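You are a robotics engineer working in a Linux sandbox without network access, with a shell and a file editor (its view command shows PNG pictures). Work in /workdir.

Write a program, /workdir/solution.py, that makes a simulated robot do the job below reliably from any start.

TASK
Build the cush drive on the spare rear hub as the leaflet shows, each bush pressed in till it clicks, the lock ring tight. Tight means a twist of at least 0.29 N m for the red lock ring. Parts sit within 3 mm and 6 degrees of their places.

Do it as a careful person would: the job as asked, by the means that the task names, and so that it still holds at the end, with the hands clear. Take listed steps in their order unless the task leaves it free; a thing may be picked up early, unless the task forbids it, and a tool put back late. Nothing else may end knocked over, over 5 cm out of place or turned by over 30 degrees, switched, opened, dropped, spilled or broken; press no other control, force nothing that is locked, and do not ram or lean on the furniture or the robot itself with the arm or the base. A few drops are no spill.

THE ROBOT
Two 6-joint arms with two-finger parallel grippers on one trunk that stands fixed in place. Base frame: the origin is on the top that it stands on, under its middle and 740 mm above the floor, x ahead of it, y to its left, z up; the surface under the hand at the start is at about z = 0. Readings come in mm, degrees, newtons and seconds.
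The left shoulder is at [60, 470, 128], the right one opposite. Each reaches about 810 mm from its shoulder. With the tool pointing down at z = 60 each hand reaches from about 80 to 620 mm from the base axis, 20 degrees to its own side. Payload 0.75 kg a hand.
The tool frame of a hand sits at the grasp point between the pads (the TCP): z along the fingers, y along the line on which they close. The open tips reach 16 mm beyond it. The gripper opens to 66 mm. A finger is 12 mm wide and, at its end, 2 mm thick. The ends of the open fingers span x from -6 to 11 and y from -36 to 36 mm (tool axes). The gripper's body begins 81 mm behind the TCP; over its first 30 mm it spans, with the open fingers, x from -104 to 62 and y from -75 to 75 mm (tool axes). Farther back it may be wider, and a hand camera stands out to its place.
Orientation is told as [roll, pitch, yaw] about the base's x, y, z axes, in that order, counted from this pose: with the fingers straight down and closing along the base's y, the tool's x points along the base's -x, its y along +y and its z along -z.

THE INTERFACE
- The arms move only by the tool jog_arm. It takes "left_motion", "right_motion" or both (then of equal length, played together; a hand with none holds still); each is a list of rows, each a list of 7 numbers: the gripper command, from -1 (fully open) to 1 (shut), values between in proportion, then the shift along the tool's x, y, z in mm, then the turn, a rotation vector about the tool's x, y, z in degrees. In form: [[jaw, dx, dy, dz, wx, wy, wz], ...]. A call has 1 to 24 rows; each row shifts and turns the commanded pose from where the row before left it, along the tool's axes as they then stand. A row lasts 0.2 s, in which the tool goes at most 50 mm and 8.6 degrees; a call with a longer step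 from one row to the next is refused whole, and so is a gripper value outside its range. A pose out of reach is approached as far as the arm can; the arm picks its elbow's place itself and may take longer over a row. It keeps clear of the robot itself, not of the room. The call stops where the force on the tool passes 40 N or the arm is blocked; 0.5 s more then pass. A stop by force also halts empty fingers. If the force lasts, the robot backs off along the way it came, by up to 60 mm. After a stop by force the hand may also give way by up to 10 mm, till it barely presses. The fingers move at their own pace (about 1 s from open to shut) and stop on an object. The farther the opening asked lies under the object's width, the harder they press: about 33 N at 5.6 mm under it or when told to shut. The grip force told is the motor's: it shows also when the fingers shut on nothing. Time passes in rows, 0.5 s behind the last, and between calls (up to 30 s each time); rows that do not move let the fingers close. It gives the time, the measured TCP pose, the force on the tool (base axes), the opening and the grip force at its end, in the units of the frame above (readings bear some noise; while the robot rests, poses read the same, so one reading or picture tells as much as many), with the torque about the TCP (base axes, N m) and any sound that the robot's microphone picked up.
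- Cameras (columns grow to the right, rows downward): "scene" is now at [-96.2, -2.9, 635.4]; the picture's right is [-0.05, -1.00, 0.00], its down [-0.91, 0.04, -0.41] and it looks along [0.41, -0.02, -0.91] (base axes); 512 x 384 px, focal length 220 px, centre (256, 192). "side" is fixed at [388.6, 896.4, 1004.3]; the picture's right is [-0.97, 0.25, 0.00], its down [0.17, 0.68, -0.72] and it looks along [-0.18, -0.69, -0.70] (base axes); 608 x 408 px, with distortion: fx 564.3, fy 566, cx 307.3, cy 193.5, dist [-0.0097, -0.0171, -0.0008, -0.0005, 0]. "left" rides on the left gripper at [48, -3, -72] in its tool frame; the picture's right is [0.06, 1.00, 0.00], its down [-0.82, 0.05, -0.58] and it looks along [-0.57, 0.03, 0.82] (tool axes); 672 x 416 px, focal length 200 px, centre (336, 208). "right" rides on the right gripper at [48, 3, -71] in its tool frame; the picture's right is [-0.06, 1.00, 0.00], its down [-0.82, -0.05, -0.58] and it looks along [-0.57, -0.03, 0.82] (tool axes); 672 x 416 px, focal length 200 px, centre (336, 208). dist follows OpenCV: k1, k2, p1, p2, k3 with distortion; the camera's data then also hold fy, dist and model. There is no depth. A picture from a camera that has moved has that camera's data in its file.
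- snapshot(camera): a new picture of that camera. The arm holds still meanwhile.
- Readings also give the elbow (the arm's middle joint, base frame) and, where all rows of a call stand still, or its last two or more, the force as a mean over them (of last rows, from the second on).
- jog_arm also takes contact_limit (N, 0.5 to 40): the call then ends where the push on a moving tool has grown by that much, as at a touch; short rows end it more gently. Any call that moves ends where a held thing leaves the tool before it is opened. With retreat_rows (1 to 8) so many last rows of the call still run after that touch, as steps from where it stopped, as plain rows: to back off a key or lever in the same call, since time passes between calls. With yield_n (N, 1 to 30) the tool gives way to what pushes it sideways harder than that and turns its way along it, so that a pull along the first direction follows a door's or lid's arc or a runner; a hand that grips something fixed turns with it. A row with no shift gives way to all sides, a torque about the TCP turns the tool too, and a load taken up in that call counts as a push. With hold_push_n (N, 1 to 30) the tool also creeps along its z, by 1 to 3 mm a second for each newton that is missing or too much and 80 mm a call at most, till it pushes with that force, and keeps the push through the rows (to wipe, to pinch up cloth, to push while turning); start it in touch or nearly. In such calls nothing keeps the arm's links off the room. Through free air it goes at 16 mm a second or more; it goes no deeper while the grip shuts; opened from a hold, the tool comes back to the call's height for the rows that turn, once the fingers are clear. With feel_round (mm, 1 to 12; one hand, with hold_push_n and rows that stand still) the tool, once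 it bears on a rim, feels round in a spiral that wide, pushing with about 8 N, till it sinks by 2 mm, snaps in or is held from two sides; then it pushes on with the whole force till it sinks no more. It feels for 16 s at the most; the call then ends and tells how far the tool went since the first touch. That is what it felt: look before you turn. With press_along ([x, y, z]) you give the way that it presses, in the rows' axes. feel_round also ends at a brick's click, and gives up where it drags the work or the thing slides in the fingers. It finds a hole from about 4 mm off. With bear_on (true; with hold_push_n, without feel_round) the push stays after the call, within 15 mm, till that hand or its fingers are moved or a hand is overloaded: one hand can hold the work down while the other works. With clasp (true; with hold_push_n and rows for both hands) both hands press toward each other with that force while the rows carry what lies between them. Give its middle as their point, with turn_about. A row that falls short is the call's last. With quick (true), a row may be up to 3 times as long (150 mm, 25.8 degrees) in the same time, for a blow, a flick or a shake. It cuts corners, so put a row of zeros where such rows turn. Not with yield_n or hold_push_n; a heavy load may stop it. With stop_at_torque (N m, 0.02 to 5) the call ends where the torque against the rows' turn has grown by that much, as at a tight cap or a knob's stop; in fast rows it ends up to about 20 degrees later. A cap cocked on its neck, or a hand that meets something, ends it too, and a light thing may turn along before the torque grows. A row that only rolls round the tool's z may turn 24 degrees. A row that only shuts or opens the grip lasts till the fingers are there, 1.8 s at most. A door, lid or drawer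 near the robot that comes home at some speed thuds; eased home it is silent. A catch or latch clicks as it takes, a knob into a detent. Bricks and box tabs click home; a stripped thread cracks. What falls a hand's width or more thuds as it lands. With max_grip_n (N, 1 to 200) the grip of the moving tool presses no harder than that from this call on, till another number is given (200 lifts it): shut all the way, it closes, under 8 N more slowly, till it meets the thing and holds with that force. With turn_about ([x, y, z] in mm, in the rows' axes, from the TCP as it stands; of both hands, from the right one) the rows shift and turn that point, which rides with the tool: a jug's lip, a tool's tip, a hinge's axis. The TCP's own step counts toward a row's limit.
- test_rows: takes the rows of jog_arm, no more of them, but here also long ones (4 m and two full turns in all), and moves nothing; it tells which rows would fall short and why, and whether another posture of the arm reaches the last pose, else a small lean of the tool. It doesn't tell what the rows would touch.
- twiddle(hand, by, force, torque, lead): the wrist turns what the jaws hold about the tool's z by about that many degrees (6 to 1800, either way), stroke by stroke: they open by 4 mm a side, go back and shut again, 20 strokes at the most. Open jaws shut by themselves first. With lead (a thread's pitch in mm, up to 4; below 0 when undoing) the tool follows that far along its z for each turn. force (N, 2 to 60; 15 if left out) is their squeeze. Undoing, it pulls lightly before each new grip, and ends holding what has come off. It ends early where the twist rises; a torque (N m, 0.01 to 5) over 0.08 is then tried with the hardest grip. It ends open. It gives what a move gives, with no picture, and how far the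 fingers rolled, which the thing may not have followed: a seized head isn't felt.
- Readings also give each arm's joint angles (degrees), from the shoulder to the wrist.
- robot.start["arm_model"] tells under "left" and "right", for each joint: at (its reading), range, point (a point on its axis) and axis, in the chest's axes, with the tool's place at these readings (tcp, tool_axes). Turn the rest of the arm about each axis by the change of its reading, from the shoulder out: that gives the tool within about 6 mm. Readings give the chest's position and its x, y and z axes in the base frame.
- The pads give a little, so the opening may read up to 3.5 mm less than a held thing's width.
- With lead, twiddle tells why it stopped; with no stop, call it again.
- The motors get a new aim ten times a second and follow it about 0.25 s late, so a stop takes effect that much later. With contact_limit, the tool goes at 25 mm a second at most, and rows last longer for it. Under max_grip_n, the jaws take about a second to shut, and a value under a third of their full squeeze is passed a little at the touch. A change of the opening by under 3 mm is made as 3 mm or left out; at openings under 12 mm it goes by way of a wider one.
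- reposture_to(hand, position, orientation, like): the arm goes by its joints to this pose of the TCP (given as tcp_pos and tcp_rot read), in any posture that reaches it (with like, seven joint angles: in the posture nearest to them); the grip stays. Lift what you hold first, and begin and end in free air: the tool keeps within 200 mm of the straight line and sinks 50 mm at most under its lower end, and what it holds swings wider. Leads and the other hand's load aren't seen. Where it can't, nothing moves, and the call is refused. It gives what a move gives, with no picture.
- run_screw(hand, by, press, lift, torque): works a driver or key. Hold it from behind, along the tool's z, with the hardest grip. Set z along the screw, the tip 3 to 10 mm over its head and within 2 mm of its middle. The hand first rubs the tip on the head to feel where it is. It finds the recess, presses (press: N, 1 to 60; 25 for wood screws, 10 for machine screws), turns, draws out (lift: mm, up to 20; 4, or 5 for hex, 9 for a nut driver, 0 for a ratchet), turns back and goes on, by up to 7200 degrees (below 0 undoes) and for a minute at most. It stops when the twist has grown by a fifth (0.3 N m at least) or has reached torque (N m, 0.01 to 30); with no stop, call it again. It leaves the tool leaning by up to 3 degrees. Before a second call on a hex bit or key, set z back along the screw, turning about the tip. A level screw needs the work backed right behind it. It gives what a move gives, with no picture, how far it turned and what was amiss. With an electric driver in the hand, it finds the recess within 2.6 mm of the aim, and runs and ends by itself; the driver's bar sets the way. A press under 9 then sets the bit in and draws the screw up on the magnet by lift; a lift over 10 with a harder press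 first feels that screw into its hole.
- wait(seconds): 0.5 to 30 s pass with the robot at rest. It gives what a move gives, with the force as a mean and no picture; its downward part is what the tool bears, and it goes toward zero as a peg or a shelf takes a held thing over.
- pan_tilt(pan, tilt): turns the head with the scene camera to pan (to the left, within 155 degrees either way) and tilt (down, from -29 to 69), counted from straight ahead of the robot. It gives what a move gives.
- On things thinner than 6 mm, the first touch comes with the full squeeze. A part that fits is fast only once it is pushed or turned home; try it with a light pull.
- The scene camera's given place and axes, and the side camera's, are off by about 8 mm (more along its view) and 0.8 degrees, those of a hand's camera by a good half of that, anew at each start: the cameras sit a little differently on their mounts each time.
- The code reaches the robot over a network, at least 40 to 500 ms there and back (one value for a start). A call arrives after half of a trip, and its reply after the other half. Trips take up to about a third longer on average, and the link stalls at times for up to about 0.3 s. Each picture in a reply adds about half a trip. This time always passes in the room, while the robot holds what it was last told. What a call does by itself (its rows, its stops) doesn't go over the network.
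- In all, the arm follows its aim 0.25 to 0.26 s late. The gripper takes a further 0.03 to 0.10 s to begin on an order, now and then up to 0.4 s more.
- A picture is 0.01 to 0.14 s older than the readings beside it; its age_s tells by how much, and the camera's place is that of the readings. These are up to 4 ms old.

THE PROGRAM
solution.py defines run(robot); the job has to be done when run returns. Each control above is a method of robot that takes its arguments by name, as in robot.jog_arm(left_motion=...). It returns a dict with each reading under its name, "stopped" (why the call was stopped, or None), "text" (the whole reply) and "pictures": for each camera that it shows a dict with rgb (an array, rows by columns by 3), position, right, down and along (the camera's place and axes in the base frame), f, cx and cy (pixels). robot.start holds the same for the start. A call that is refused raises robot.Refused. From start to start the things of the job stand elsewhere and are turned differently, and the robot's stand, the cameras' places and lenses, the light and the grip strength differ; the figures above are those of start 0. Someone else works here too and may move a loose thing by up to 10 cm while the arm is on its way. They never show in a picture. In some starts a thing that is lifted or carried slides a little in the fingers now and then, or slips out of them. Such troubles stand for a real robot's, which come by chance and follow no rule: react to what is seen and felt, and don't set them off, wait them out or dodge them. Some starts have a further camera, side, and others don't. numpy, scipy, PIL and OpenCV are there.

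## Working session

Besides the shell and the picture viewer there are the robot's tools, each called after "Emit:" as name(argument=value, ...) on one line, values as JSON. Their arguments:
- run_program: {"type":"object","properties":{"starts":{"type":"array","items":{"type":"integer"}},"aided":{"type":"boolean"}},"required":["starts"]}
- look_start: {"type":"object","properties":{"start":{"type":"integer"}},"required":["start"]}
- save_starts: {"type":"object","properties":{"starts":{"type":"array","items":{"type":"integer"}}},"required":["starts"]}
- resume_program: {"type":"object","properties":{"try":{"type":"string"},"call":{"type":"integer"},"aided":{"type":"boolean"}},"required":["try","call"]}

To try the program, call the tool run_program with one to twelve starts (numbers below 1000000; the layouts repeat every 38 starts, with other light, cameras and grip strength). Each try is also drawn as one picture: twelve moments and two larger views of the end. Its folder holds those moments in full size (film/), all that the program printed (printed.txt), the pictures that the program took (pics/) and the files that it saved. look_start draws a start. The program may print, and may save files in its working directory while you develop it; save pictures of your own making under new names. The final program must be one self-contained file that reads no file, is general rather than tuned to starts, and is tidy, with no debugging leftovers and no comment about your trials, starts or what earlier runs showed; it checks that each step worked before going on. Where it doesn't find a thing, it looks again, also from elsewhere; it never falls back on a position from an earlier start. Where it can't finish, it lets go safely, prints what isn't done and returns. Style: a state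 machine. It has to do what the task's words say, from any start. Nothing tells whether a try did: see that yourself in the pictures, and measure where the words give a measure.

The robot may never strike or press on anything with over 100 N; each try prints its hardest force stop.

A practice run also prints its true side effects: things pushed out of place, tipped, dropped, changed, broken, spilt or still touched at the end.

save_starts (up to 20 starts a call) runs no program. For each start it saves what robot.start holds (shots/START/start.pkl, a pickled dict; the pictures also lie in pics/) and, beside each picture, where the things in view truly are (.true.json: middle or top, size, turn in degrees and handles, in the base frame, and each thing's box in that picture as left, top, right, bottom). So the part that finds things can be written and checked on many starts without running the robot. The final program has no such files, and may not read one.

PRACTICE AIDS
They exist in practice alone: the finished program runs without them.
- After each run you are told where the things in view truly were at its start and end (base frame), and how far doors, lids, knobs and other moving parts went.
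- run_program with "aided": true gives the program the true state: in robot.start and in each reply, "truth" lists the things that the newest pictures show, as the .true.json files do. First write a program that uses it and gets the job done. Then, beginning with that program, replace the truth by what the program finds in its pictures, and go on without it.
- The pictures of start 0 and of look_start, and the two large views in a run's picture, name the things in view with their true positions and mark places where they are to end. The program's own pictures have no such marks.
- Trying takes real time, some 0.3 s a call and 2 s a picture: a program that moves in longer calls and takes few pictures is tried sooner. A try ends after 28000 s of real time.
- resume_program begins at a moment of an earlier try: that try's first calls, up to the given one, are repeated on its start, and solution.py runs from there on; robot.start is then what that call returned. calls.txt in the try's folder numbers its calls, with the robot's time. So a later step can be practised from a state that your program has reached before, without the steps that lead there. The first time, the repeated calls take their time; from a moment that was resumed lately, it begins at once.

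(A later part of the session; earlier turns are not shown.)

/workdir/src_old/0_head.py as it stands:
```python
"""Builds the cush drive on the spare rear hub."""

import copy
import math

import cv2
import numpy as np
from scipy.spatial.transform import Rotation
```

```bash
cd /workdir && cat src/0_head.py src/a_geom.py src/b_vision.py
```

```text
"""Builds the cush drive on the spare rear hub."""

import contextlib
import copy
import math

import cv2
import numpy as np
from scipy.spatial.transform import Rotation
# ---------------------------------------------------------------- geometry

DOWN = np.diag([-1.0, 1.0, -1.0])
UP = np.array([0.0, 0.0, 1.0])


def rot(vector):
    """Rotation matrix of a rotation vector in degrees."""
    return cv2.Rodrigues(np.radians(np.asarray(vector, float)))[0]


def rotvec(matrix):
    return Rotation.from_matrix(matrix[:3, :3]).as_rotvec(degrees=True)


def rot_y(angle):
    c, s = math.cos(math.radians(angle)), math.sin(math.radians(angle))
    return np.array([[c, 0, s], [0, 1, 0], [-s, 0, c]])


def rot_z(angle):
    c, s = math.cos(math.radians(angle)), math.sin(math.radians(angle))
    return np.array([[c, -s, 0], [s, c, 0], [0, 0, 1]])


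def pose(position=(0, 0, 0), rotation=None):
    out = np.eye(4)
    out[:3, 3] = position
    if rotation is not None:
        out[:3, :3] = rotation
    return out


def spin(angle):
    return pose(rotation=rot_z(angle))


def small_pose(change):
    """Pose of a shift (first three numbers) and a rotation vector (last three)."""
    return pose(change[:3], rot(change[3:]))


def inverse(frame):
    return pose(-frame[:3, :3].T @ frame[:3, 3], frame[:3, :3].T)


def apply(frame, points):
    return np.asarray(points, float) @ frame[:3, :3].T + frame[:3, 3]


def shifted(frame, shift):
    return pose(frame[:3, 3] + shift, frame[:3, :3])


def raised(frame, height):
    return shifted(frame, UP * height)


def at_height(frame, height):
    return raised(frame, height - frame[2, 3])


def heading(vector):
    return math.degrees(math.atan2(vector[1], vector[0]))


def toward(angle):
    return np.array([math.cos(math.radians(angle)), math.sin(math.radians(angle)), 0.0])


def wrap(angle, period=360.0):
    return (angle + period / 2) % period - period / 2


def flat_distance(a, b):
    return math.hypot(a[0] - b[0], a[1] - b[1])


def lean(frame):
    """Angle between a frame's z axis and the vertical."""
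    return math.degrees(math.acos(np.clip(frame[2, 2], -1, 1)))


def upright(frame):
    return pose(frame[:3, 3], rot_z(heading(frame[:, 0])))


def angle_between(first, second):
    return float(np.linalg.norm(rotvec(inverse(first) @ second)))


def alike(first, second, distance, angle):
    return np.linalg.norm(first[:3, 3] - second[:3, 3]) < distance and angle_between(first, second) < angle


def hand_pose(position, yaw, tilt=0.0):
    """Fingers down, the camera facing `yaw`, the fingers swung that way by `tilt`."""
    return pose(position, rot_z(yaw) @ rot_y(-tilt) @ DOWN)


# ---------------------------------------------------------------- arm kinematics

SIGN = {"left": -1, "right": 1}
UPPER_ARM = np.array([59.55, 0.0, 300.0])
FOREARM = 300.0
WRIST_TO_TCP = 199.8
WRIST_REACH = 593.0
JOINT_LOW = np.array([-170, -95, 35, -80, 20, -168])
JOINT_HIGH = np.array([170, 66, 172, 80, 120, 168])


def shoulder(side):
    return np.array([60.0, -470.0 * SIGN[side], 128.0])


def forward(side, q):
    sign = SIGN[side]
    turn = rot_z(sign * q[0]) @ rot_y(q[1])
    place = shoulder(side) + turn @ UPPER_ARM
    turn = turn @ rot_y(q[2])
    place = place + turn[:, 2] * FOREARM
    turn = turn @ rot_z(sign * q[3]) @ rot_y(q[4]) @ rot_z(sign * q[5])
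    return pose(place + turn[:, 2] * WRIST_TO_TCP, turn)


def joints(side, tool):
    """Elbow-up joint angles of a tool pose; the arm stays stretched for poses beyond it."""
    sign = SIGN[side]
    wrist = tool[:3, 3] - tool[:3, 2] * WRIST_TO_TCP - shoulder(side)
    upper = math.hypot(UPPER_ARM[0], UPPER_ARM[2])
    crank = math.atan2(UPPER_ARM[0], UPPER_ARM[2])
    bend = math.acos(max(-1.0, min(1.0, (wrist @ wrist - upper ** 2 - FOREARM ** 2) / (2 * upper * FOREARM))))
    lift = (math.atan2(math.hypot(wrist[0], wrist[1]), wrist[2]) - crank
            - math.atan2(FOREARM * math.sin(bend), upper + FOREARM * math.cos(bend)))
    swing, lift, elbow = heading(wrist), math.degrees(lift), math.degrees(bend + crank)
    rest = (rot_z(swing) @ rot_y(lift + elbow)).T @ tool[:3, :3]
    roll = math.degrees(math.atan2(rest[1, 2], rest[0, 2]))
    pitch = math.degrees(math.acos(max(-1.0, min(1.0, rest[2, 2]))))
    twist = math.degrees(math.atan2(rest[2, 1], -rest[2, 0]))
    return np.array([sign * swing, lift, elbow, sign * roll, pitch, sign * twist])


def within_reach(side, tool):
    """The pose, leaning outward about its TCP as far as the arm needs to get there."""
    axis = np.cross(toward(heading(tool[:3, 3] - shoulder(side))), UP)
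    for angle in np.arange(0, 50, 0.5):
        turn = rot(axis * angle) @ tool[:3, :3]
        if np.linalg.norm(tool[:3, 3] - turn[:, 2] * WRIST_TO_TCP - shoulder(side)) < WRIST_REACH:
            break
    return pose(tool[:3, 3], turn)


def read_pose(reply, side):
    turn = Rotation.from_euler("xyz", reply[side + "_tcp_rot"], degrees=True).as_matrix()
    return pose(reply[side + "_tcp_pos"], turn @ DOWN)


def joint_lag(q):
    """How far the motors' aim leads each joint while its angle falls (first) and rises (second)."""
    stretch = 306 * math.sin(math.radians(q[1] + 11.2)) + FOREARM * math.sin(math.radians(q[1] + q[2]))
    return (np.array([-0.17, -max(0.4, 0.005 * stretch - 0.43), -0.6, -0.18, -0.2, -0.2]),
            np.array([0.17, 0.6, 0.2, 0.18, 0.3, 0.2]))
# ---------------------------------------------------------------- pictures

class View:
    """A picture with its camera's pose. What lies in `hidden` pixels or below `floor` counts as not seen."""

    def __init__(self, picture, frame=None):
        self.rgb = np.ascontiguousarray(picture["rgb"][..., :3])
        self.focal = picture["f"]
        self.centre = np.array([picture["cx"], picture["cy"]]) - 0.5
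        self.frame = self.told_frame(picture) if frame is None else frame
        self.hidden, self.floor = np.zeros(self.rgb.shape[:2], bool), -math.inf
        self.colour = without_cast(cv2.GaussianBlur(self.rgb.astype(np.float32), (0, 0), 0.7))
        self.grey = self.colour.mean(axis=2)

    @staticmethod
    def told_frame(picture):
        axes = np.array([picture["right"], picture["down"], picture["along"]], float).T
        return pose(picture["position"], Rotation.from_matrix(axes).as_matrix())

    @property
    def eye(self):
        return self.frame[:3, 3]

    def project(self, points):
        local = (np.asarray(points, float) - self.eye) @ self.frame[:3, :3]
        return local[..., :2] / np.maximum(local[..., 2:], 1e-3) * self.focal + self.centre

    def on_level(self, pixels, height):
        pixels = np.asarray(pixels, float)
        rays = np.concatenate([(pixels - self.centre) / self.focal, np.ones(pixels.shape[:-1] + (1,))], -1)
        rays = rays @ self.frame[:3, :3].T
        return self.eye + rays * ((height - self.eye[2]) / np.minimum(rays[..., 2:], -1e-6))

    def hide(self, points):
        """Marks what lies behind a polygon as not seen."""
        corners = np.clip(np.rint(self.project(points)), -9000, 9000).astype(np.int32)
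        self.hidden = self.hidden | (cv2.fillPoly(np.zeros(self.hidden.shape, np.uint8), [corners], 1) > 0)

    def hide_solid(self, points):
        """Marks what lies behind the convex hull of some points as not seen."""
        points = points[(points - self.eye) @ self.frame[:3, 2] > 5]
        if len(points) > 2:
            self.hide(points[cv2.convexHull(self.project(points).astype(np.float32), returnPoints=False).ravel()])

    def shows(self, pixels, border=2):
        rows, columns = self.hidden.shape
        inside = ((pixels[..., 0] >= border) & (pixels[..., 0] < columns - 1 - border)
                  & (pixels[..., 1] >= border) & (pixels[..., 1] < rows - 1 - border))
        return inside & ~nearest(self.hidden, pixels)

    def from_above(self, image, low, high, height, step):
        """The image laid onto a level plane; rows run along x and columns along y."""
        x, y = np.meshgrid(np.arange(low[0], high[0], step), np.arange(low[1], high[1], step), indexing="ij")
        return sample(image, self.project(np.stack([x, y, np.full(x.shape, float(height))], -1)))


def without_cast(colour):
    """The picture with its greyish things made grey."""
    some = colour[::6, ::6].reshape(-1, 3)
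    low, high = some.min(axis=1), some.max(axis=1)
    greys = some[(low > 0.65 * high) & (high > 45) & (high < 245)]
    return colour / np.median(greys / greys.mean(axis=1, keepdims=True), axis=0) if len(greys) > 100 else colour


def nearest(image, pixels):
    columns = np.clip(np.rint(pixels[..., 0]), 0, image.shape[1] - 1).astype(int)
    rows = np.clip(np.rint(pixels[..., 1]), 0, image.shape[0] - 1).astype(int)
    return image[rows, columns]


def sample(image, pixels):
    grid = np.clip(pixels, -1e4, 1e4).astype(np.float32)
    flat = grid.reshape(grid.shape[0], -1, 2)
    values = cv2.remap(image, flat, None, cv2.INTER_LINEAR, borderMode=cv2.BORDER_REPLICATE)
    return values.reshape(pixels.shape[:-1] + image.shape[2:])


class Edges:
    """Points on a model's edges, each with the edge's direction and the way across it.

    `rise` is +1 where the image should brighten across the edge, -1 where it should darken
    and 0 where it may do either. `layer` picks the image in which the edge is sought.
    """

    def __init__(self, points, along, across, rise, layer=0):
        self.points = np.asarray(points, float).reshape(-1, 3)
        count = len(self.points)
        self.along = np.broadcast_to(along, (count, 3)).astype(float)
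        self.across = np.broadcast_to(across, (count, 3)).astype(float)
        self.rise = np.broadcast_to(rise, count).astype(float)
        self.layer = np.broadcast_to(layer, count).astype(int)

    def fields(self):
        return self.points, self.along, self.across, self.rise, self.layer

    def __add__(self, other):
        return Edges(*[np.concatenate(pair) for pair in zip(self.fields(), other.fields())])

    def __getitem__(self, keep):
        return Edges(*[field[keep] for field in self.fields()])

    def __len__(self):
        return len(self.points)


def arc(centre, radius, count, rise, layer=0, start=0.0, span=360.0):
    angles = np.radians(start + (np.arange(count) + 0.5) * span / count)
    outward = np.stack([np.cos(angles), np.sin(angles), 0 * angles], 1)
    return Edges(np.asarray(centre, float) + radius * outward, np.cross(UP, outward), outward, rise, layer)


def rims(centre, radius, heights, count=16):
    """Points on circles round an upright axis, one circle for each height."""
    return np.array([arc((*centre[:2], height), radius, count, 0).points for height in heights])


def stroke(start, end, across, count, rise, layer=0):
    start, end = np.asarray(start, float), np.asarray(end, float)
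    shares = (np.arange(count)[:, None] + 0.5) / count
    return Edges(start + shares * (end - start), (end - start) / np.linalg.norm(end - start), across, rise, layer)


def joined(pieces):
    return Edges(*[np.concatenate(field) for field in zip(*[piece.fields() for piece in pieces])])


def edge_pixels(view, frame, edges):
    """Where the edge points fall in the picture, with the unit directions along and across."""
    pixels = view.project(apply(frame, edges.points))
    along = view.project(apply(frame, edges.points + 0.05 * edges.along)) - pixels
    along /= np.maximum(np.linalg.norm(along, axis=1, keepdims=True), 1e-9)
    across = np.stack([along[:, 1], -along[:, 0]], 1)
    outward = view.project(apply(frame, edges.points + 0.05 * edges.across)) - pixels
    return pixels, along, across * np.where((outward * across).sum(1) < 0, -1, 1)[:, None]


def seek_edges(layers, edges, pixels, along, across, reach):
    """Offset and contrast of the strongest fitting edge within `reach` pixels of each point."""
    steps = np.arange(-reach - 1, reach + 1.01, 0.25)
    lines = pixels[:, None, None] + steps[:, None, None] * across[:, None, None] \
        + np.array([-0.8, 0, 0.8])[:, None] * along[:, None, None]
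    profiles = np.zeros((len(edges), len(steps)))
    for index in np.unique(edges.layer):
        mine = edges.layer == index
        profiles[mine] = sample(layers[index], lines[mine]).mean(axis=2)
    slopes = profiles[:, 6:] - profiles[:, :-6]
    slopes = np.where(edges.rise[:, None] == 0, np.abs(slopes), slopes * edges.rise[:, None])
    places = steps[3:-3]
    best = (slopes * (1 - 0.35 * (places / (reach + 0.5)) ** 2)).argmax(axis=1)
    rows = np.arange(len(best))
    for _ in range(3):
        best = np.clip(best, 1, len(places) - 2)
        best = best + np.stack([slopes[rows, best + k] for k in (-1, 0, 1)]).argmax(axis=0) - 1
    at_end = (best == 0) | (best == len(places) - 1)
    best = np.clip(best, 1, len(places) - 2)
    before, peak, after = (slopes[rows, best + k] for k in (-1, 0, 1))
    fine = np.clip(0.5 * (before - after) / np.minimum(before - 2 * peak + after, -1e-9), -1, 1)
    return places[best] + 0.25 * fine, np.where(at_end, 0, peak)


class Fit:
    """A fitted pose, the share of its visible edge points that match, and its information matrix."""

    def __init__(self, frame, share, count, information):
        self.frame, self.share, self.count, self.information = frame, share, count, information


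def fit_model(view, layers, outline, frame, spread, reaches, contrast=6.0):
    """Pulls a model's edges onto those of the picture.

    `outline` gives the edges seen from an eye in the model's frame. `spread` tells by how many
    mm and degrees, in the model's axes, the pose may stray from `frame`.
    """
    start, stiffness = frame, 1 / np.asarray(spread, float) ** 2
    share, count, information = 0.0, 0, np.zeros((6, 6))
    for reach in reaches:
        edges = outline(apply(inverse(frame), view.eye))
        points = apply(frame, edges.points)
        edges = edges[view.shows(view.project(points)) & (points[:, 2] > view.floor)]
        if len(edges) < 8:
            return Fit(frame, 0.0, 0, information)
        pixels, along, across = edge_pixels(view, frame, edges)
        offsets, strength = seek_edges(layers, edges, pixels, along, across, reach)
        slopes = np.stack([((view.project(apply(frame @ small_pose(0.01 * unit), edges.points)) - pixels)
                            * across).sum(1) / 0.01 for unit in np.eye(6)], 1)
        trust = np.clip(strength / contrast - 0.6, 0, 1)
        away = inverse(start) @ frame
        away = np.concatenate([away[:3, 3], rotvec(away)])
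        step = np.zeros(6)
        for scale in np.geomspace(reach, max(0.35, reach / 8), 6):
            weights = trust / (1 + ((offsets - slopes @ step) / scale) ** 2) ** 2 / 0.5 ** 2
            information = slopes.T @ (slopes * weights[:, None])
            step = np.linalg.solve(information + np.diag(stiffness), slopes.T @ (weights * offsets) - stiffness * away)
        frame = frame @ small_pose(step)
        count = int(((np.abs(offsets - slopes @ step) < 0.7) & (strength > contrast)).sum())
        share = count / len(edges)
    return Fit(frame, share, count, information)


def slide_model(view, layers, outline, frames, shifts, gap=2.0, cap=25.0):
    """The best of some poses, each tried at many shifts, by the contrast across the model's edges."""
    best_score, best_frame = -np.inf, frames[0]
    for frame in frames:
        edges = outline(apply(inverse(frame), view.eye))
        edges = edges[::max(1, len(edges) // 110)]
        across = edge_pixels(view, frame, edges)[2] * gap
        pixels = view.project(apply(frame, edges.points)[None] + shifts[:, None])
        steps = np.zeros(pixels.shape[:2])
        for index in np.unique(edges.layer):
            mine = edges.layer == index
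            steps[:, mine] = (nearest(layers[index], pixels[:, mine] + across[mine])
                              - nearest(layers[index], pixels[:, mine] - across[mine]))
        steps = np.where(edges.rise == 0, np.abs(steps), steps * edges.rise)
        scores = (np.clip(steps, -cap, cap) * view.shows(pixels)).mean(axis=1)
        if scores.max() > best_score:
            best_score, best_frame = scores.max(), shifted(frame, shifts[scores.argmax()])
    return best_frame, best_score


def grid(reach, step, heights=(0,)):
    line = np.arange(-reach, reach + step / 2, step)
    return np.stack(np.meshgrid(line, line, heights), -1).reshape(-1, 3).astype(float)


# ---------------------------------------------------------------- the hub

HUB_TOP = 77.0
HUB_RADIUS = 68.0
PITCH_RADIUS = 46.0
POCKET_RADIUS = 15.1
AXLE_RADIUS = 8.5
AXLE_TOP = 142.5
HUB_MATCH = 0.6
LEAFLET_HALF_WIDTH = 210.0
LEAFLET_SLOPE = 0.3


def five_places(radius=PITCH_RADIUS, height=0.0, turn=0.0):
    return np.array([radius * toward(72 * k + turn) + UP * height for k in range(5)])


HUB_EDGES = joined([arc((0, 0, 0), HUB_RADIUS, 100, -1)] + [arc(p, POCKET_RADIUS, 30, 1) for p in five_places()])


def spot_hub(view):
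    """The hub's face in a wide view, and how well it matches."""
    step, half, low = 2.0, 76, np.array([50.0, -350.0])
    level = view.from_above(view.grey, low, (600, 350), HUB_TOP, step)
    x, y = np.meshgrid(*[np.arange(-half, half + 1, step)] * 2, indexing="ij")
    mask = (np.hypot(x, y) < HUB_RADIUS + 6).astype(np.float32)
    best = (-1.0, None)
    for turn in range(-36, 36, 4):
        face = np.hypot(x, y) < HUB_RADIUS
        for pocket in five_places(turn=turn):
            face &= np.hypot(x - pocket[0], y - pocket[1]) > POCKET_RADIUS
        pattern = cv2.GaussianBlur(face.astype(np.float32), (0, 0), 1)
        scores = np.nan_to_num(cv2.matchTemplate(level, pattern, cv2.TM_CCOEFF_NORMED, mask=mask), posinf=0, neginf=0)
        if scores.max() > best[0]:
            place = low + half + step * np.array(np.unravel_index(scores.argmax(), scores.shape))
            best = (float(scores.max()), pose([*place, HUB_TOP], rot_z(turn)))
    return best[1], best[0]


def fit_hub(view, guess, doubt):
    """The empty hub's pose in a hand picture, from a guess that may be `doubt` mm off."""
    layers, outline = [view.grey], lambda eye: HUB_EDGES
    if doubt > 4:
        turns = [guess @ spin(turn) for turn in (-8, -4, 0, 4, 8)]
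        guess = slide_model(view, layers, outline, turns, grid(doubt, 3, (-16, -8, 0, 8, 16)), gap=3)[0]
    return fit_model(view, layers, outline, guess, [30, 30, 30, 10, 10, 10], (7, 5, 4, 3, 2, 2), contrast=8)


def aim_at_hub(view, hub):
    """Turns a wide view's camera so that the hub, if it shows empty, lies where it is known to be."""
    seen, match = spot_hub(view)
    if match < HUB_MATCH or flat_distance(seen[:3, 3], hub[:3, 3]) > 40:
        return np.eye(3)
    rays = [(frame[:3, 3] - view.eye) @ view.frame[:3, :3] for frame in (seen, hub)]
    return rot(np.degrees(np.cross(*rays) / np.linalg.norm(rays[0]) / np.linalg.norm(rays[1])))


def spot_leaflet(view, hub):
    """The middle of the foot of the leaflet's bright face; its x axis points into the leaflet."""
    half, up = LEAFLET_HALF_WIDTH, np.array([LEAFLET_SLOPE, 0, 1]) * 60
    foot = joined([stroke((0, -half, 0), (0, half, 0), (1, 0, 0), 70, 1)]
                  + [stroke((0, y, 0), up + (0, y, 0), (0, -y / half, 0), 8, 1) for y in (-half, half)])
    frames = [at_height(hub, 0) @ spin(turn) for turn in range(-12, 13, 2)]
    shifts = np.array([(x, y, 0.0) for x in range(160, 320, 3) for y in range(-180, 181, 6)])
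    return slide_model(view, [view.grey], lambda eye: foot, frames, shifts, gap=1.5, cap=50)[0]
```

```bash
cd /workdir && cat src/b_x_parts.py src/c_arm.py
```

```text
# ---------------------------------------------------------------- the parts
# A part's frame lies in the middle of its underside, z up. Edges point out of the material.

FINGER_TIP = 16.0
PAD_MIDDLE = 2.0
FALLEN = 42.0


def silhouette(edges, eye, bottom, top):
    """The outline of a prism: its lower edge where the wall faces the eye, else its upper one."""
    facing = ((eye - edges.points) * edges.across).sum(axis=1) > 0
    points = np.column_stack([edges.points[:, :2], np.where(facing, bottom, top)])
    return Edges(points, *edges.fields()[1:])


def hole(centre, radius, count, start=0.0, span=360.0):
    edges = arc(centre, radius, count, -1, 0, start, span)
    edges.across = -edges.across
    return edges


def carried(frame, edges):
    turn = frame[:3, :3].T
    return Edges(apply(frame, edges.points), edges.along @ turn, edges.across @ turn, edges.rise, edges.layer)


def fivefold(edges):
    return joined([carried(spin(72 * k), edges) for k in range(5)])


def sight_radius(points, eye, height):
    """How far from the axis the lines of sight to some points pass a given height."""
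    crossing = eye + (points - eye) * ((height - eye[2]) / (points[:, 2:] - eye[2]))
    return np.hypot(crossing[:, 0], crossing[:, 1])


class Kind:
    """A kind of part: how it looks, how it is held and how it goes on.

    `core` holds points within its material and `halo` points just beside it. `hover`, `catches`
    and `seat` are heights of its underside: over the hub, where it may be held up, and at home.
    """

    period = hues = None
    opening = release = 48.0
    force, squash, foot, chamfer, least_score, contrast = 20.0, 1.0, 0.0, 0.0, 0.6, 6.0
    hover, catches = AXLE_TOP + 9, (AXLE_TOP,)
    held_spread, leans = (2, 0.7, 0.3, 0.7, 3, 1e-3), (0, 12, 24)

    def __init__(self, name, radius, height, tint, **handling):
        self.name, self.radius, self.height, self.tint = name, radius, height, np.float32(tint)
        self.steps = [(radius + 0.5, height)]
        vars(self).update(handling)

    def layers(self, view):
        return [view.colour @ self.tint]

    def lifted_outline(self, eye):
        return self.outline(eye)

    def same_frames(self, frame):
        """The frames that fit a part which lies at `frame` equally well."""
        return [frame]

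    def span(self, grip):
        """How far apart the part keeps the fingers."""
        return self.height if abs(grip[2, 1]) > 0.7 else self.width

    def grip(self, yaw, tilt):
        """The tool's pose in the part's frame when the fingertips hold its upper edge."""
        tips = self.height - self.depth + 6 * abs(math.sin(math.radians(tilt)))
        return hand_pose(UP * (tips + 3), yaw, tilt) @ pose([-PAD_MIDDLE, 0, 3 - FINGER_TIP])

    def grips(self, frame):
        """Yields sets of grips on a part that lies at `frame`, each with its cost, the cheapest first."""
        for tilt in (0, 10, -10, 18, -18, 26, -26):
            yield 0.5 * abs(tilt), [self.grip(yaw, tilt) for yaw in range(0, 360, 15)]


class Tube(Kind):
    leans = (0, 22, 45, 68, 90)

    def __init__(self, name, radius, height, tint, bore, **handling):
        super().__init__(name, radius, height, tint, **handling)
        self.bore, self.width = bore, 2 * radius
        self.core = np.concatenate(rims((0, 0), (radius + bore) / 2, (0.4 * height, height - 1), 12))
        self.halo = rims((0, 0), radius + 7, (0, height), 12)

    def outline(self, eye):
        return self.outer_outline(eye) + self.inner_outline(eye)

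    def outer_outline(self, eye):
        pieces = []
        for height, radius, way in ((0, self.radius, -1), (self.height, self.radius - self.chamfer, 1)):
            rim = arc((0, 0, height), radius, 48, -1)
            wall_shows = ((eye - rim.points) * rim.across).sum(axis=1) > 0
            rim.across += way * UP
            pieces.append(rim[wall_shows != ((eye[2] - height) * way > 0)])
        half = math.degrees(math.acos(min(1.0, self.radius / max(math.hypot(eye[0], eye[1]), 1e-6))))
        if half > 25:
            for outward in (toward(heading(eye) + half), toward(heading(eye) - half)):
                foot = outward * self.radius
                pieces.append(stroke(foot, foot + UP * self.height, outward, int(self.height / 5), -1))
        return joined(pieces)

    def inner_outline(self, eye):
        edges = silhouette(hole((0, 0, 0), self.bore, 32), eye, 0, self.height)
        widest = np.maximum(*[sight_radius(edges.points, eye, height) for height in (0, self.height)])
        return edges[widest < self.bore + 0.01]

    def same_frames(self, frame):
        return [frame, frame @ pose(UP * self.height, rot_y(180))][:1 if lean(frame) < FALLEN else 2]

    def grips(self, frame):
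        """A lying tube is taken at a slant, to be stood up; failing that from above, to be laid somewhere freer."""
        if lean(frame) < FALLEN:
            yield from super().grips(frame)
            return
        pads = pose([-PAD_MIDDLE, 0, 4 - FINGER_TIP])
        for cost, tilt in enumerate((35, 45, 55, 62, 70)):
            yield 4.0 * cost, [hand_pose(UP * self.height * share, yaw, way * tilt) @ pads
                               for share in (0.5, 0.7) for yaw in (0, 180) for way in (-1, 1)]
        yield 40.0, [hand_pose(UP * self.height / 2, yaw, 90) @ spin(turn) @ pads
                     for yaw in (0, 15, -15, 165, 180, 195) for turn in (0, 90, 180, 270)]


class Bush(Tube):
    def inner_outline(self, eye):
        """The edges of the steel sleeve in its upper end."""
        end = UP * (self.height + 0.45)
        edges = hole(end, self.bore, 24) + arc(end, 8.0, 16, -1)
        return edges[:None if eye[2] - end[2] > 0.35 * math.hypot(*eye[:2]) else 0]


class Collar(Tube):
    def outline(self, eye):
        """While it stands, its bore is darker than its end."""
        return self.outer_outline(eye) + arc((0, 0, self.height), self.bore, 14, -1, 0, heading(eye) + 110, 140)

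    def lifted_outline(self, eye):
        return super().outline(eye)


class Flange(Kind):
    period = 72
    PLATE_TOP, BOSS_EDGE, BOSS_RADIUS = 24.5, 45.5, 22.1
    STAR = fivefold(joined([arc((PITCH_RADIUS, 0, 0), 13.6, 14, -1, 0, -80, 160), arc((0, 0, 0), 34, 3, -1, 0, 29, 14),
                            stroke((31, 16, 0), (46, 13.6, 0), (0.15, 1, 0), 5, -1),
                            stroke((31, -16, 0), (46, -13.6, 0), (0.15, -1, 0), 5, -1)]))
    width, held_spread = 2 * BOSS_RADIUS, (2, 1, 0.5, 2, 3, 2)
    core, halo = rims((0, 0), 4, [BOSS_EDGE], 6)[0], rims((0, 0), 15, [BOSS_EDGE], 12)

    def outline(self, eye):
        star = silhouette(self.STAR, eye, self.PLATE_TOP, self.PLATE_TOP)
        star = star[sight_radius(star.points, eye, self.BOSS_EDGE) > self.BOSS_RADIUS + 1]
        return star + arc((0, 0, self.BOSS_EDGE), self.BOSS_RADIUS, 30, 0) + hole((0, 0, self.BOSS_EDGE), 8.8, 16)


class Sprocket(Kind):
    period = 72
    SLOT_RADIUS, SLOT_HALF_WIDTH, SLOT_HALF_ANGLE = 73.9, 12.3, 16.8
    HOLES = hole((0, 0, 0), 22.5, 40) + fivefold(hole((PITCH_RADIUS, 0, 0), 5.1, 12))
    SLOTS = fivefold(joined([
        arc((0, 0, 0), SLOT_RADIUS - SLOT_HALF_WIDTH, 10, -1, 0, 36 - SLOT_HALF_ANGLE, 2 * SLOT_HALF_ANGLE),
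        hole((0, 0, 0), SLOT_RADIUS + SLOT_HALF_WIDTH, 12, 36 - SLOT_HALF_ANGLE, 2 * SLOT_HALF_ANGLE),
        hole(SLOT_RADIUS * toward(36 + SLOT_HALF_ANGLE), SLOT_HALF_WIDTH, 10, 36 + SLOT_HALF_ANGLE, 180),
        hole(SLOT_RADIUS * toward(36 - SLOT_HALF_ANGLE), SLOT_HALF_WIDTH, 10, 216 - SLOT_HALF_ANGLE, 180)]))
    width, held_spread = 29.0, (3, 3, 3, 6, 6, 3)
    core = np.concatenate([rims((0, 0), 94, [6], 24)[0], rims((0, 0), 32, [6], 8)[0]])
    halo = np.concatenate([rims((0, 0), 112, [6], 24), rims((0, 0), 12, [6], 8)], axis=1)

    def outline(self, eye):
        holes = silhouette(self.HOLES, eye, 0, self.height - 0.4)
        return holes[holes.points[:, 2] > 0] + silhouette(self.SLOTS, eye, 0.4, self.height - 0.4)

    def grips(self, frame):
        for cost, depth in ((0.0, self.depth), (20.0, self.height - 0.2)):
            spoke = hand_pose([self.SLOT_RADIUS, 0, self.height - depth], 0) @ pose([-PAD_MIDDLE, 0, -FINGER_TIP])
            yield cost, [spin(turn) @ spoke for turn in range(0, 360, 72)]


GREY = np.full(3, 1 / 3)
BUSH = Bush("orange bush", 14.6, 27.0, (1, 0, -1), 9.85, hues=(4, 24), depth=9.0, force=200.0, opening=46.0, release=38.0,
            squash=0.88, chamfer=0.27, contrast=12.0, hover=104.0, seat=62.0)
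SPACER = Tube("blue spacer", 15.6, 11.0, (-1, 0, 1), 9.3, hues=(195, 235), depth=8.0, release=37.0, seat=HUB_TOP)
FLANGE = Flange("drive flange", 59.6, 47.0, GREY, darkness=(0.95, 0.7), least_score=0.45, depth=13.0, force=200.0,
                opening=62.0, release=56.0, catches=(127.0, 89.0), seat=72.5, steps=[(60, 31), (23, 47)])
SPROCKET = Sprocket("sprocket", 104.0, 6.0, (0.5, 0.5, -1), hues=(34, 56), foot=20.0, depth=12.0, force=200.0,
                    opening=40.0, release=34.0, catches=(119.5, 103.5), seat=97.5)
RING = Tube("red lock ring", 28.6, 14.0, (1, -1, 0), 22.8, hues=(-14, 5), depth=10.0, opening=66.0, release=66.0,
            catches=(119.5,), seat=108.5)
COLLAR = Collar("black collar", 13.3, 20.0, -GREY, 9.2, darkness=(0.72, 0.5), least_score=0.72, depth=10.0, opening=44.0,
                release=38.0, seat=119.5)
BUSH_END = Bush("end of a seated bush", BUSH.radius, BUSH.seat + BUSH.height - HUB_TOP, BUSH.tint, BUSH.bore,
                chamfer=BUSH.chamfer)


def fit_part(view, kind, guess, spread, reaches=(5, 3, 2, 2)):
    spread = [*spread[:5], spread[5] if kind.period else 1e-3]
    return fit_model(view, kind.layers(view), kind.outline, guess, spread, reaches, kind.contrast)


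def at_rest(kind, frame):
    """A fitted frame, put upright if it nearly is; that of a leaning tube gets a level y axis."""
    if lean(frame) < 4.5:
        return upright(frame)
    return frame if kind.period else pose(frame[:3, 3], rot_z(heading(frame[:, 2])) @ rot_y(lean(frame)))


def find_near(view, kind, guess, doubt):
    """A part that lies as guessed, but up to `doubt` mm to the side."""
    frames = [guess @ spin(turn) for turn in (range(-36, 36, 4) if kind.period else [0])]
    guess = slide_model(view, kind.layers(view), kind.outline, frames, grid(doubt, 2))[0]
    fit = fit_part(view, kind, guess, [6, 6, 6, 5, 5, 5] if lean(guess) > 1 else [10, 10, 1.5, 0.4, 0.4, 5])
    fit.frame = at_rest(kind, fit.frame)
    return fit


def find_tumbled(view, kind, guess):
    """A part that may lie in any way, somewhere near a guess."""
    middle = apply(guess, UP * kind.height / 2)
    layers, sight = kind.layers(view), (middle - view.eye) / np.linalg.norm(middle - view.eye)
    shifts = np.concatenate([grid(27, 3) + depth * sight for depth in (-14, 0, 14)])
    frames = [pose(middle, rot_z(way) @ rot_y(angle) @ rot_z(turn)) @ pose(-UP * kind.height / 2)
              for angle in kind.leans for way in range(0, 360, max(15, 60 - angle) if angle else 360)
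              for turn in range(0, kind.period or 1, 8)]
    ranked = sorted((slide_model(view, layers, kind.outline, [frame], shifts, 2.5) for frame in frames),
                    key=lambda match: -match[1])
    guesses = [guess, raised(guess, 10)] + [frame for frame, _ in ranked[:14]]
    fits = [fit_part(view, kind, frame, [12, 12, 12, 15, 15, 8], (6, 4, 3, 2, 2)) for frame in guesses]
    fit = max(fits, key=lambda fit: fit.count * fit.share)
    fit.frame = at_rest(kind, fit.frame)
    return fit


def fit_held(view, kind, hold, spread, squash):
    """A part between the fingers. Its frame is given in the tool's; `spread` counts at the pads."""
    pads = pose([PAD_MIDDLE, 0, FINGER_TIP - 4], (hold @ spin(heading(hold[1]) - 90))[:3, :3])
    in_pads = inverse(pads) @ hold
    squeezed = np.diag([1, squash, 1, 1]) @ in_pads

    def outline(eye):
        return carried(squeezed, kind.lifted_outline(apply(np.linalg.inv(squeezed), eye)))

    fit = fit_model(view, kind.layers(view), outline, view.tool @ pads, spread, (8, 5, 3, 2, 2), kind.contrast)
    fit.frame = inverse(view.tool) @ fit.frame @ in_pads
    return fit


def find_held(view, kind, hold):
    """A held part that may have slid or swung between the pads."""
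    pads, spread = pose([PAD_MIDDLE, 0, FINGER_TIP - 4]), np.maximum(kind.held_spread, (4, 0, 3, 0, 8, 0))
    guesses = [pads @ small_pose([0, 0, slide, 0, swing, 0]) @ inverse(pads) @ hold
               for slide in (0, 4) for swing in (0, -10, 10, -20, 20, -30, 30)]
    fits = [fit_held(view, kind, guess, spread, squash) for guess in guesses for squash in {kind.squash, 1.0}]
    return max(fits, key=lambda fit: fit.count)
# ---------------------------------------------------------------- the robot

OPEN_WIDTH = 66.0
SHUT = 1.0
FINGER_SHAPE = np.array([(-2.5, -0.5, 17), (10, -0.5, 17), (10, 3.7, 15), (16.5, 17.5, -17), (21, 150, -15),
                         (-30, 150, -62), (-31, 7, -62)])
LEAST_TURN = np.array([0.05, 0.15, 0.08, 0.1, 0.1, 0.2])


def jaw_for(width):
    return float(np.clip(1 - 2 * width / OPEN_WIDTH, -1, 1))


class Link:
    """Passes calls to the robot, keeps the newest readings and counts the clicks that no pop has undone."""

    def __init__(self, robot):
        self.robot, self.reply, self.clicks = robot, robot.start, 0

    def listen(self, reply):
        heard = " ".join(line for line in reply["text"].splitlines() if "heard" in line)
        self.clicks += heard.count("snap") + heard.count("click") - heard.count("pop")
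        return reply

    def call(self, control, **arguments):
        self.reply = self.listen(getattr(self.robot, control)(**arguments))
        return self.reply

    def picture(self, camera):
        return self.listen(self.robot.snapshot(camera=camera))["pictures"][camera]


class Arm:
    """One arm, moved in true poses: its calibration and its joints' friction are allowed for."""

    # Corrections: base shift (3) and tilt (2), joint offsets (6), camera shift (3) and turn (3).
    SPREAD = np.array([3, 3, 2, 0.3, 0.3, 1.5, 0.4, 0.5, 3, 2.5, 4, 4, 4, 4, 0.4, 0.4, 0.4])

    def __init__(self, link, side):
        self.link, self.side = link, side
        self.errors = np.zeros(len(self.SPREAD))
        self.jaw = -1.0
        self.aim = self.q
        self.barred = []
        self.mount = inverse(read_pose(link.reply, side)) @ View.told_frame(link.reply["pictures"][side])

    @property
    def q(self):
        return joints(self.side, read_pose(self.link.reply, self.side))

    @property
    def width(self):
        return self.link.reply[self.side + "_gripper_width"]

    @property
    def force(self):
        return np.array(self.link.reply[self.side + "_ft_force"])

    @property
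    def twist(self):
        return self.link.reply[self.side + "_torque"][2]

    @property
    def tool(self):
        return self.true_tool(self.q, self.errors)

    def base_error(self, errors):
        pivot = pose(shoulder(self.side))
        return pivot @ small_pose([*errors[:5], 0]) @ inverse(pivot)

    def true_tool(self, q, errors):
        return self.base_error(errors) @ forward(self.side, q + errors[5:11])

    def true_camera(self, told, errors):
        q = joints(self.side, told @ inverse(self.mount))
        return self.true_tool(q, errors) @ self.camera_in_tool(errors)

    def camera_in_tool(self, errors):
        return pose(errors[11:14]) @ self.mount @ pose(rotation=rot(errors[14:]))

    def q_for(self, tool):
        return joints(self.side, inverse(self.base_error(self.errors)) @ tool) - self.errors[5:11]

    def q_near(self, tool):
        return self.q_for(within_reach(self.side, tool))

    def reaches(self, tool):
        q = self.q_for(tool)
        return np.all(q > JOINT_LOW) and np.all(q < JOINT_HIGH) and not self.is_barred(tool)

    def is_barred(self, tool):
        """Whether the arm has already fallen short of such a pose."""
        return any(alike(tool, barred, 25, 25) for barred in self.barred)

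    def look(self):
        picture = self.link.picture(self.side)
        told = View.told_frame(picture)
        view = View(picture, self.true_camera(told, self.errors))
        view.told, view.tool = told, view.frame @ inverse(self.camera_in_tool(self.errors))
        for side in (-1, 1):
            view.hide(apply(view.tool, (FINGER_SHAPE + [0, self.width / 2, 0]) * [1, side, 1]))
        return view

    # -- moving

    def between(self, start, end, step):
        """Joint angles along a path that swings round the shoulder and keeps the wrist in range."""
        def polar(q):
            tool = forward(self.side, q)
            arm = tool[:3, 3] - shoulder(self.side)
            swing = heading(arm)
            local = rot_z(-swing) @ tool[:3, :3] @ DOWN
            axis = np.cross(UP, local[:, 2])
            tip = axis * math.degrees(math.acos(min(1, local[2, 2]))) / max(np.linalg.norm(axis), 1e-9)
            twist = heading((rot(-tip) @ local)[:, 0])
            return np.array([swing, math.hypot(arm[0], arm[1]), arm[2], tip[0], tip[1], twist])

        def unfold(values):
            swing, radius, height, tip_x, tip_y, twist = values
            return pose(shoulder(self.side) + radius * toward(swing) + UP * height,
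                        rot_z(swing) @ rot([tip_x, tip_y, 0]) @ rot_z(twist) @ DOWN)

        first, last = polar(start), polar(end)
        change = last - first
        length = math.hypot(math.radians(change[0]) * max(first[1], last[1]), *change[1:3])
        turn = math.hypot(change[0] + change[5], *change[3:5])
        count = max(1, math.ceil(length / step), math.ceil(turn / 7.5))
        tools = [unfold(first + change * (k + 1) / count) for k in range(count)]
        return [joints(self.side, within_reach(self.side, tool)) for tool in tools]

    def rows_to(self, start, end):
        """Rows that take the motors' aim from one set of joint angles to another."""
        before, after = forward(self.side, start), forward(self.side, end)
        change = inverse(before) @ after
        turn = rotvec(change)
        if np.linalg.norm(change[:3, 3]) > 49 or np.linalg.norm(turn) > 8.5:
            return self.rows_to(start, (start + end) / 2) + self.rows_to((start + end) / 2, end)
        return [[self.jaw, *map(float, change[:3, 3]), *map(float, turn)]]

    def follow(self, route, touching=False, **options):
        """Moves through joint angles, with each aim led by the joint's lag."""
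        rows, aim, held, going = [], self.aim, self.q, np.zeros(6)
        for index, q in enumerate(route):
            way = np.sign(q - held)
            worth = ((np.array(route[index:]) - held) * way).max(axis=0) > LEAST_TURN
            moving = worth | (way == going)
            going, held = np.where(moving, way, going), np.where(moving, q, held)
            falling, rising = joint_lag(q)
            following = np.where(moving, q + np.where(going > 0, rising, falling), aim)
            rows += self.rows_to(aim, following)
            aim = following
        before = self.q
        reply = self.send(rows, **options)
        self.aim = self.q if reply["stopped"] else aim
        if not touching and not reply["stopped"]:
            self.learn_aim(np.where(np.abs(self.q - before) > 0.15, going, 0))
        return reply

    def nudge(self, shift=(0, 0, 0), turn=0.0, about=None, rest=1):
        """Shifts the motors' aim and turns it about an upright line, wherever the tool is held back."""
        aimed = self.true_tool(self.aim, self.errors)
        pivot = pose(aimed[:3, 3] if about is None else about)
        aim = self.q_for(shifted(pivot @ spin(turn) @ inverse(pivot) @ aimed, shift))
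        reply = self.send(self.rows_to(self.aim, aim) + self.still(rest))
        self.aim = self.q if reply["stopped"] else aim
        return reply

    def roll(self, angle, step, rest=0, **options):
        """Turns the hand about the tool's z axis, by `step` degrees a row at most."""
        count = math.ceil(abs(angle) / step)
        reply = self.send([[self.jaw, 0, 0, 0, 0, 0, float(angle) / count]] * count + self.still(rest), **options)
        self.aim = self.q if reply["stopped"] else self.aim + [0, 0, 0, 0, 0, SIGN[self.side] * angle]
        return reply

    def feel_down(self, push, width):
        """Feels round for a hole under the held part and pushes it in; then takes the push off."""
        down = [float(value) for value in -self.tool[2, :3]]
        self.send(self.still(3), hold_push_n=push, feel_round=width, press_along=down)
        self.aim = self.q
        for _ in range(4):
            if self.force[2] < 9:
                break
            self.nudge(UP * (self.force[2] - 4) / 1.3)
        self.aim = self.q

    def relax(self):
        """Takes the push off by bringing the motors' aim back to where the joints stand."""
        q = self.q
        aim = np.clip(self.aim, *[q + 0.5 * lag for lag in joint_lag(q)])
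        self.send(self.rows_to(self.aim, aim) + self.still(1))
        self.aim = aim

    def learn_aim(self, going, gain=0.6):
        """Corrects the belief about the motors' aim from where the joints came to rest."""
        q = self.q
        falling, rising = joint_lag(q)
        aim = np.clip(self.aim, q + falling - 0.15, q + rising + 0.15)
        self.aim = np.where(going != 0, aim + gain * (q + np.where(going > 0, rising, falling) - aim), aim)

    def send(self, rows, **options):
        for first in range(0, len(rows), 24):
            reply = self.link.call("jog_arm", **{self.side + "_motion": rows[first:first + 24]}, **options)
            if reply["stopped"]:
                break
        return reply

    def still(self, count):
        return [[self.jaw, 0, 0, 0, 0, 0, 0]] * count

    def move(self, *tools, step=35.0, **options):
        for tool in tools:
            reply = self.follow(self.between(self.q, self.q_near(tool), step), **options)
            if reply["stopped"]:
                break
        return reply

    def set_jaw(self, jaw, **options):
        self.jaw = jaw
        return self.send(self.still(2), **options)


class Calibration:
    """Finds both arms' errors and the hub's pose from the hands' views of the hub."""

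    def __init__(self, arms, hub):
        self.arms, self.hub, self.sightings = arms, hub, []

    def add(self, arm, view, fit):
        noise = np.linalg.inv(fit.information + 1e-6 * np.eye(6)) + np.diag([0.15] * 3 + [0.08] * 3) ** 2
        weight = np.linalg.cholesky(np.linalg.inv(noise)).T
        self.sightings.append((arm, view.told, inverse(view.frame) @ fit.frame, weight))
        self.solve()

    def unpack(self, values):
        size = len(Arm.SPREAD)
        hub = pose([values[0], values[1], HUB_TOP], rot_z(values[2]))
        return hub, {side: values[3 + k * size:3 + (k + 1) * size] for k, side in enumerate(self.arms)}

    def misfit(self, values):
        hub, errors = self.unpack(values)
        terms = [errors[side] / Arm.SPREAD for side in self.arms]
        for arm, told, seen, weight in self.sightings:
            gap = inverse(arm.true_camera(told, errors[arm.side]) @ seen) @ hub
            terms.append(weight @ np.concatenate([gap[:3, 3], np.degrees(cv2.Rodrigues(gap[:3, :3])[0].ravel())]))
        return np.concatenate(terms)

    def solve(self):
        values = np.concatenate([self.hub[:2, 3], [heading(self.hub[:, 0])]] + [arm.errors for arm in self.arms.values()])
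        for _ in range(2):
            misfit = self.misfit(values)
            slopes = np.stack([(self.misfit(values + 1e-3 * unit) - misfit) / 1e-3 for unit in np.eye(len(values))], 1)
            values = values - np.linalg.lstsq(slopes, misfit, rcond=None)[0]
        self.hub, errors = self.unpack(values)
        for side, arm in self.arms.items():
            arm.errors = errors[side]
        self.worst = float(np.abs(self.misfit(values)).max())
```

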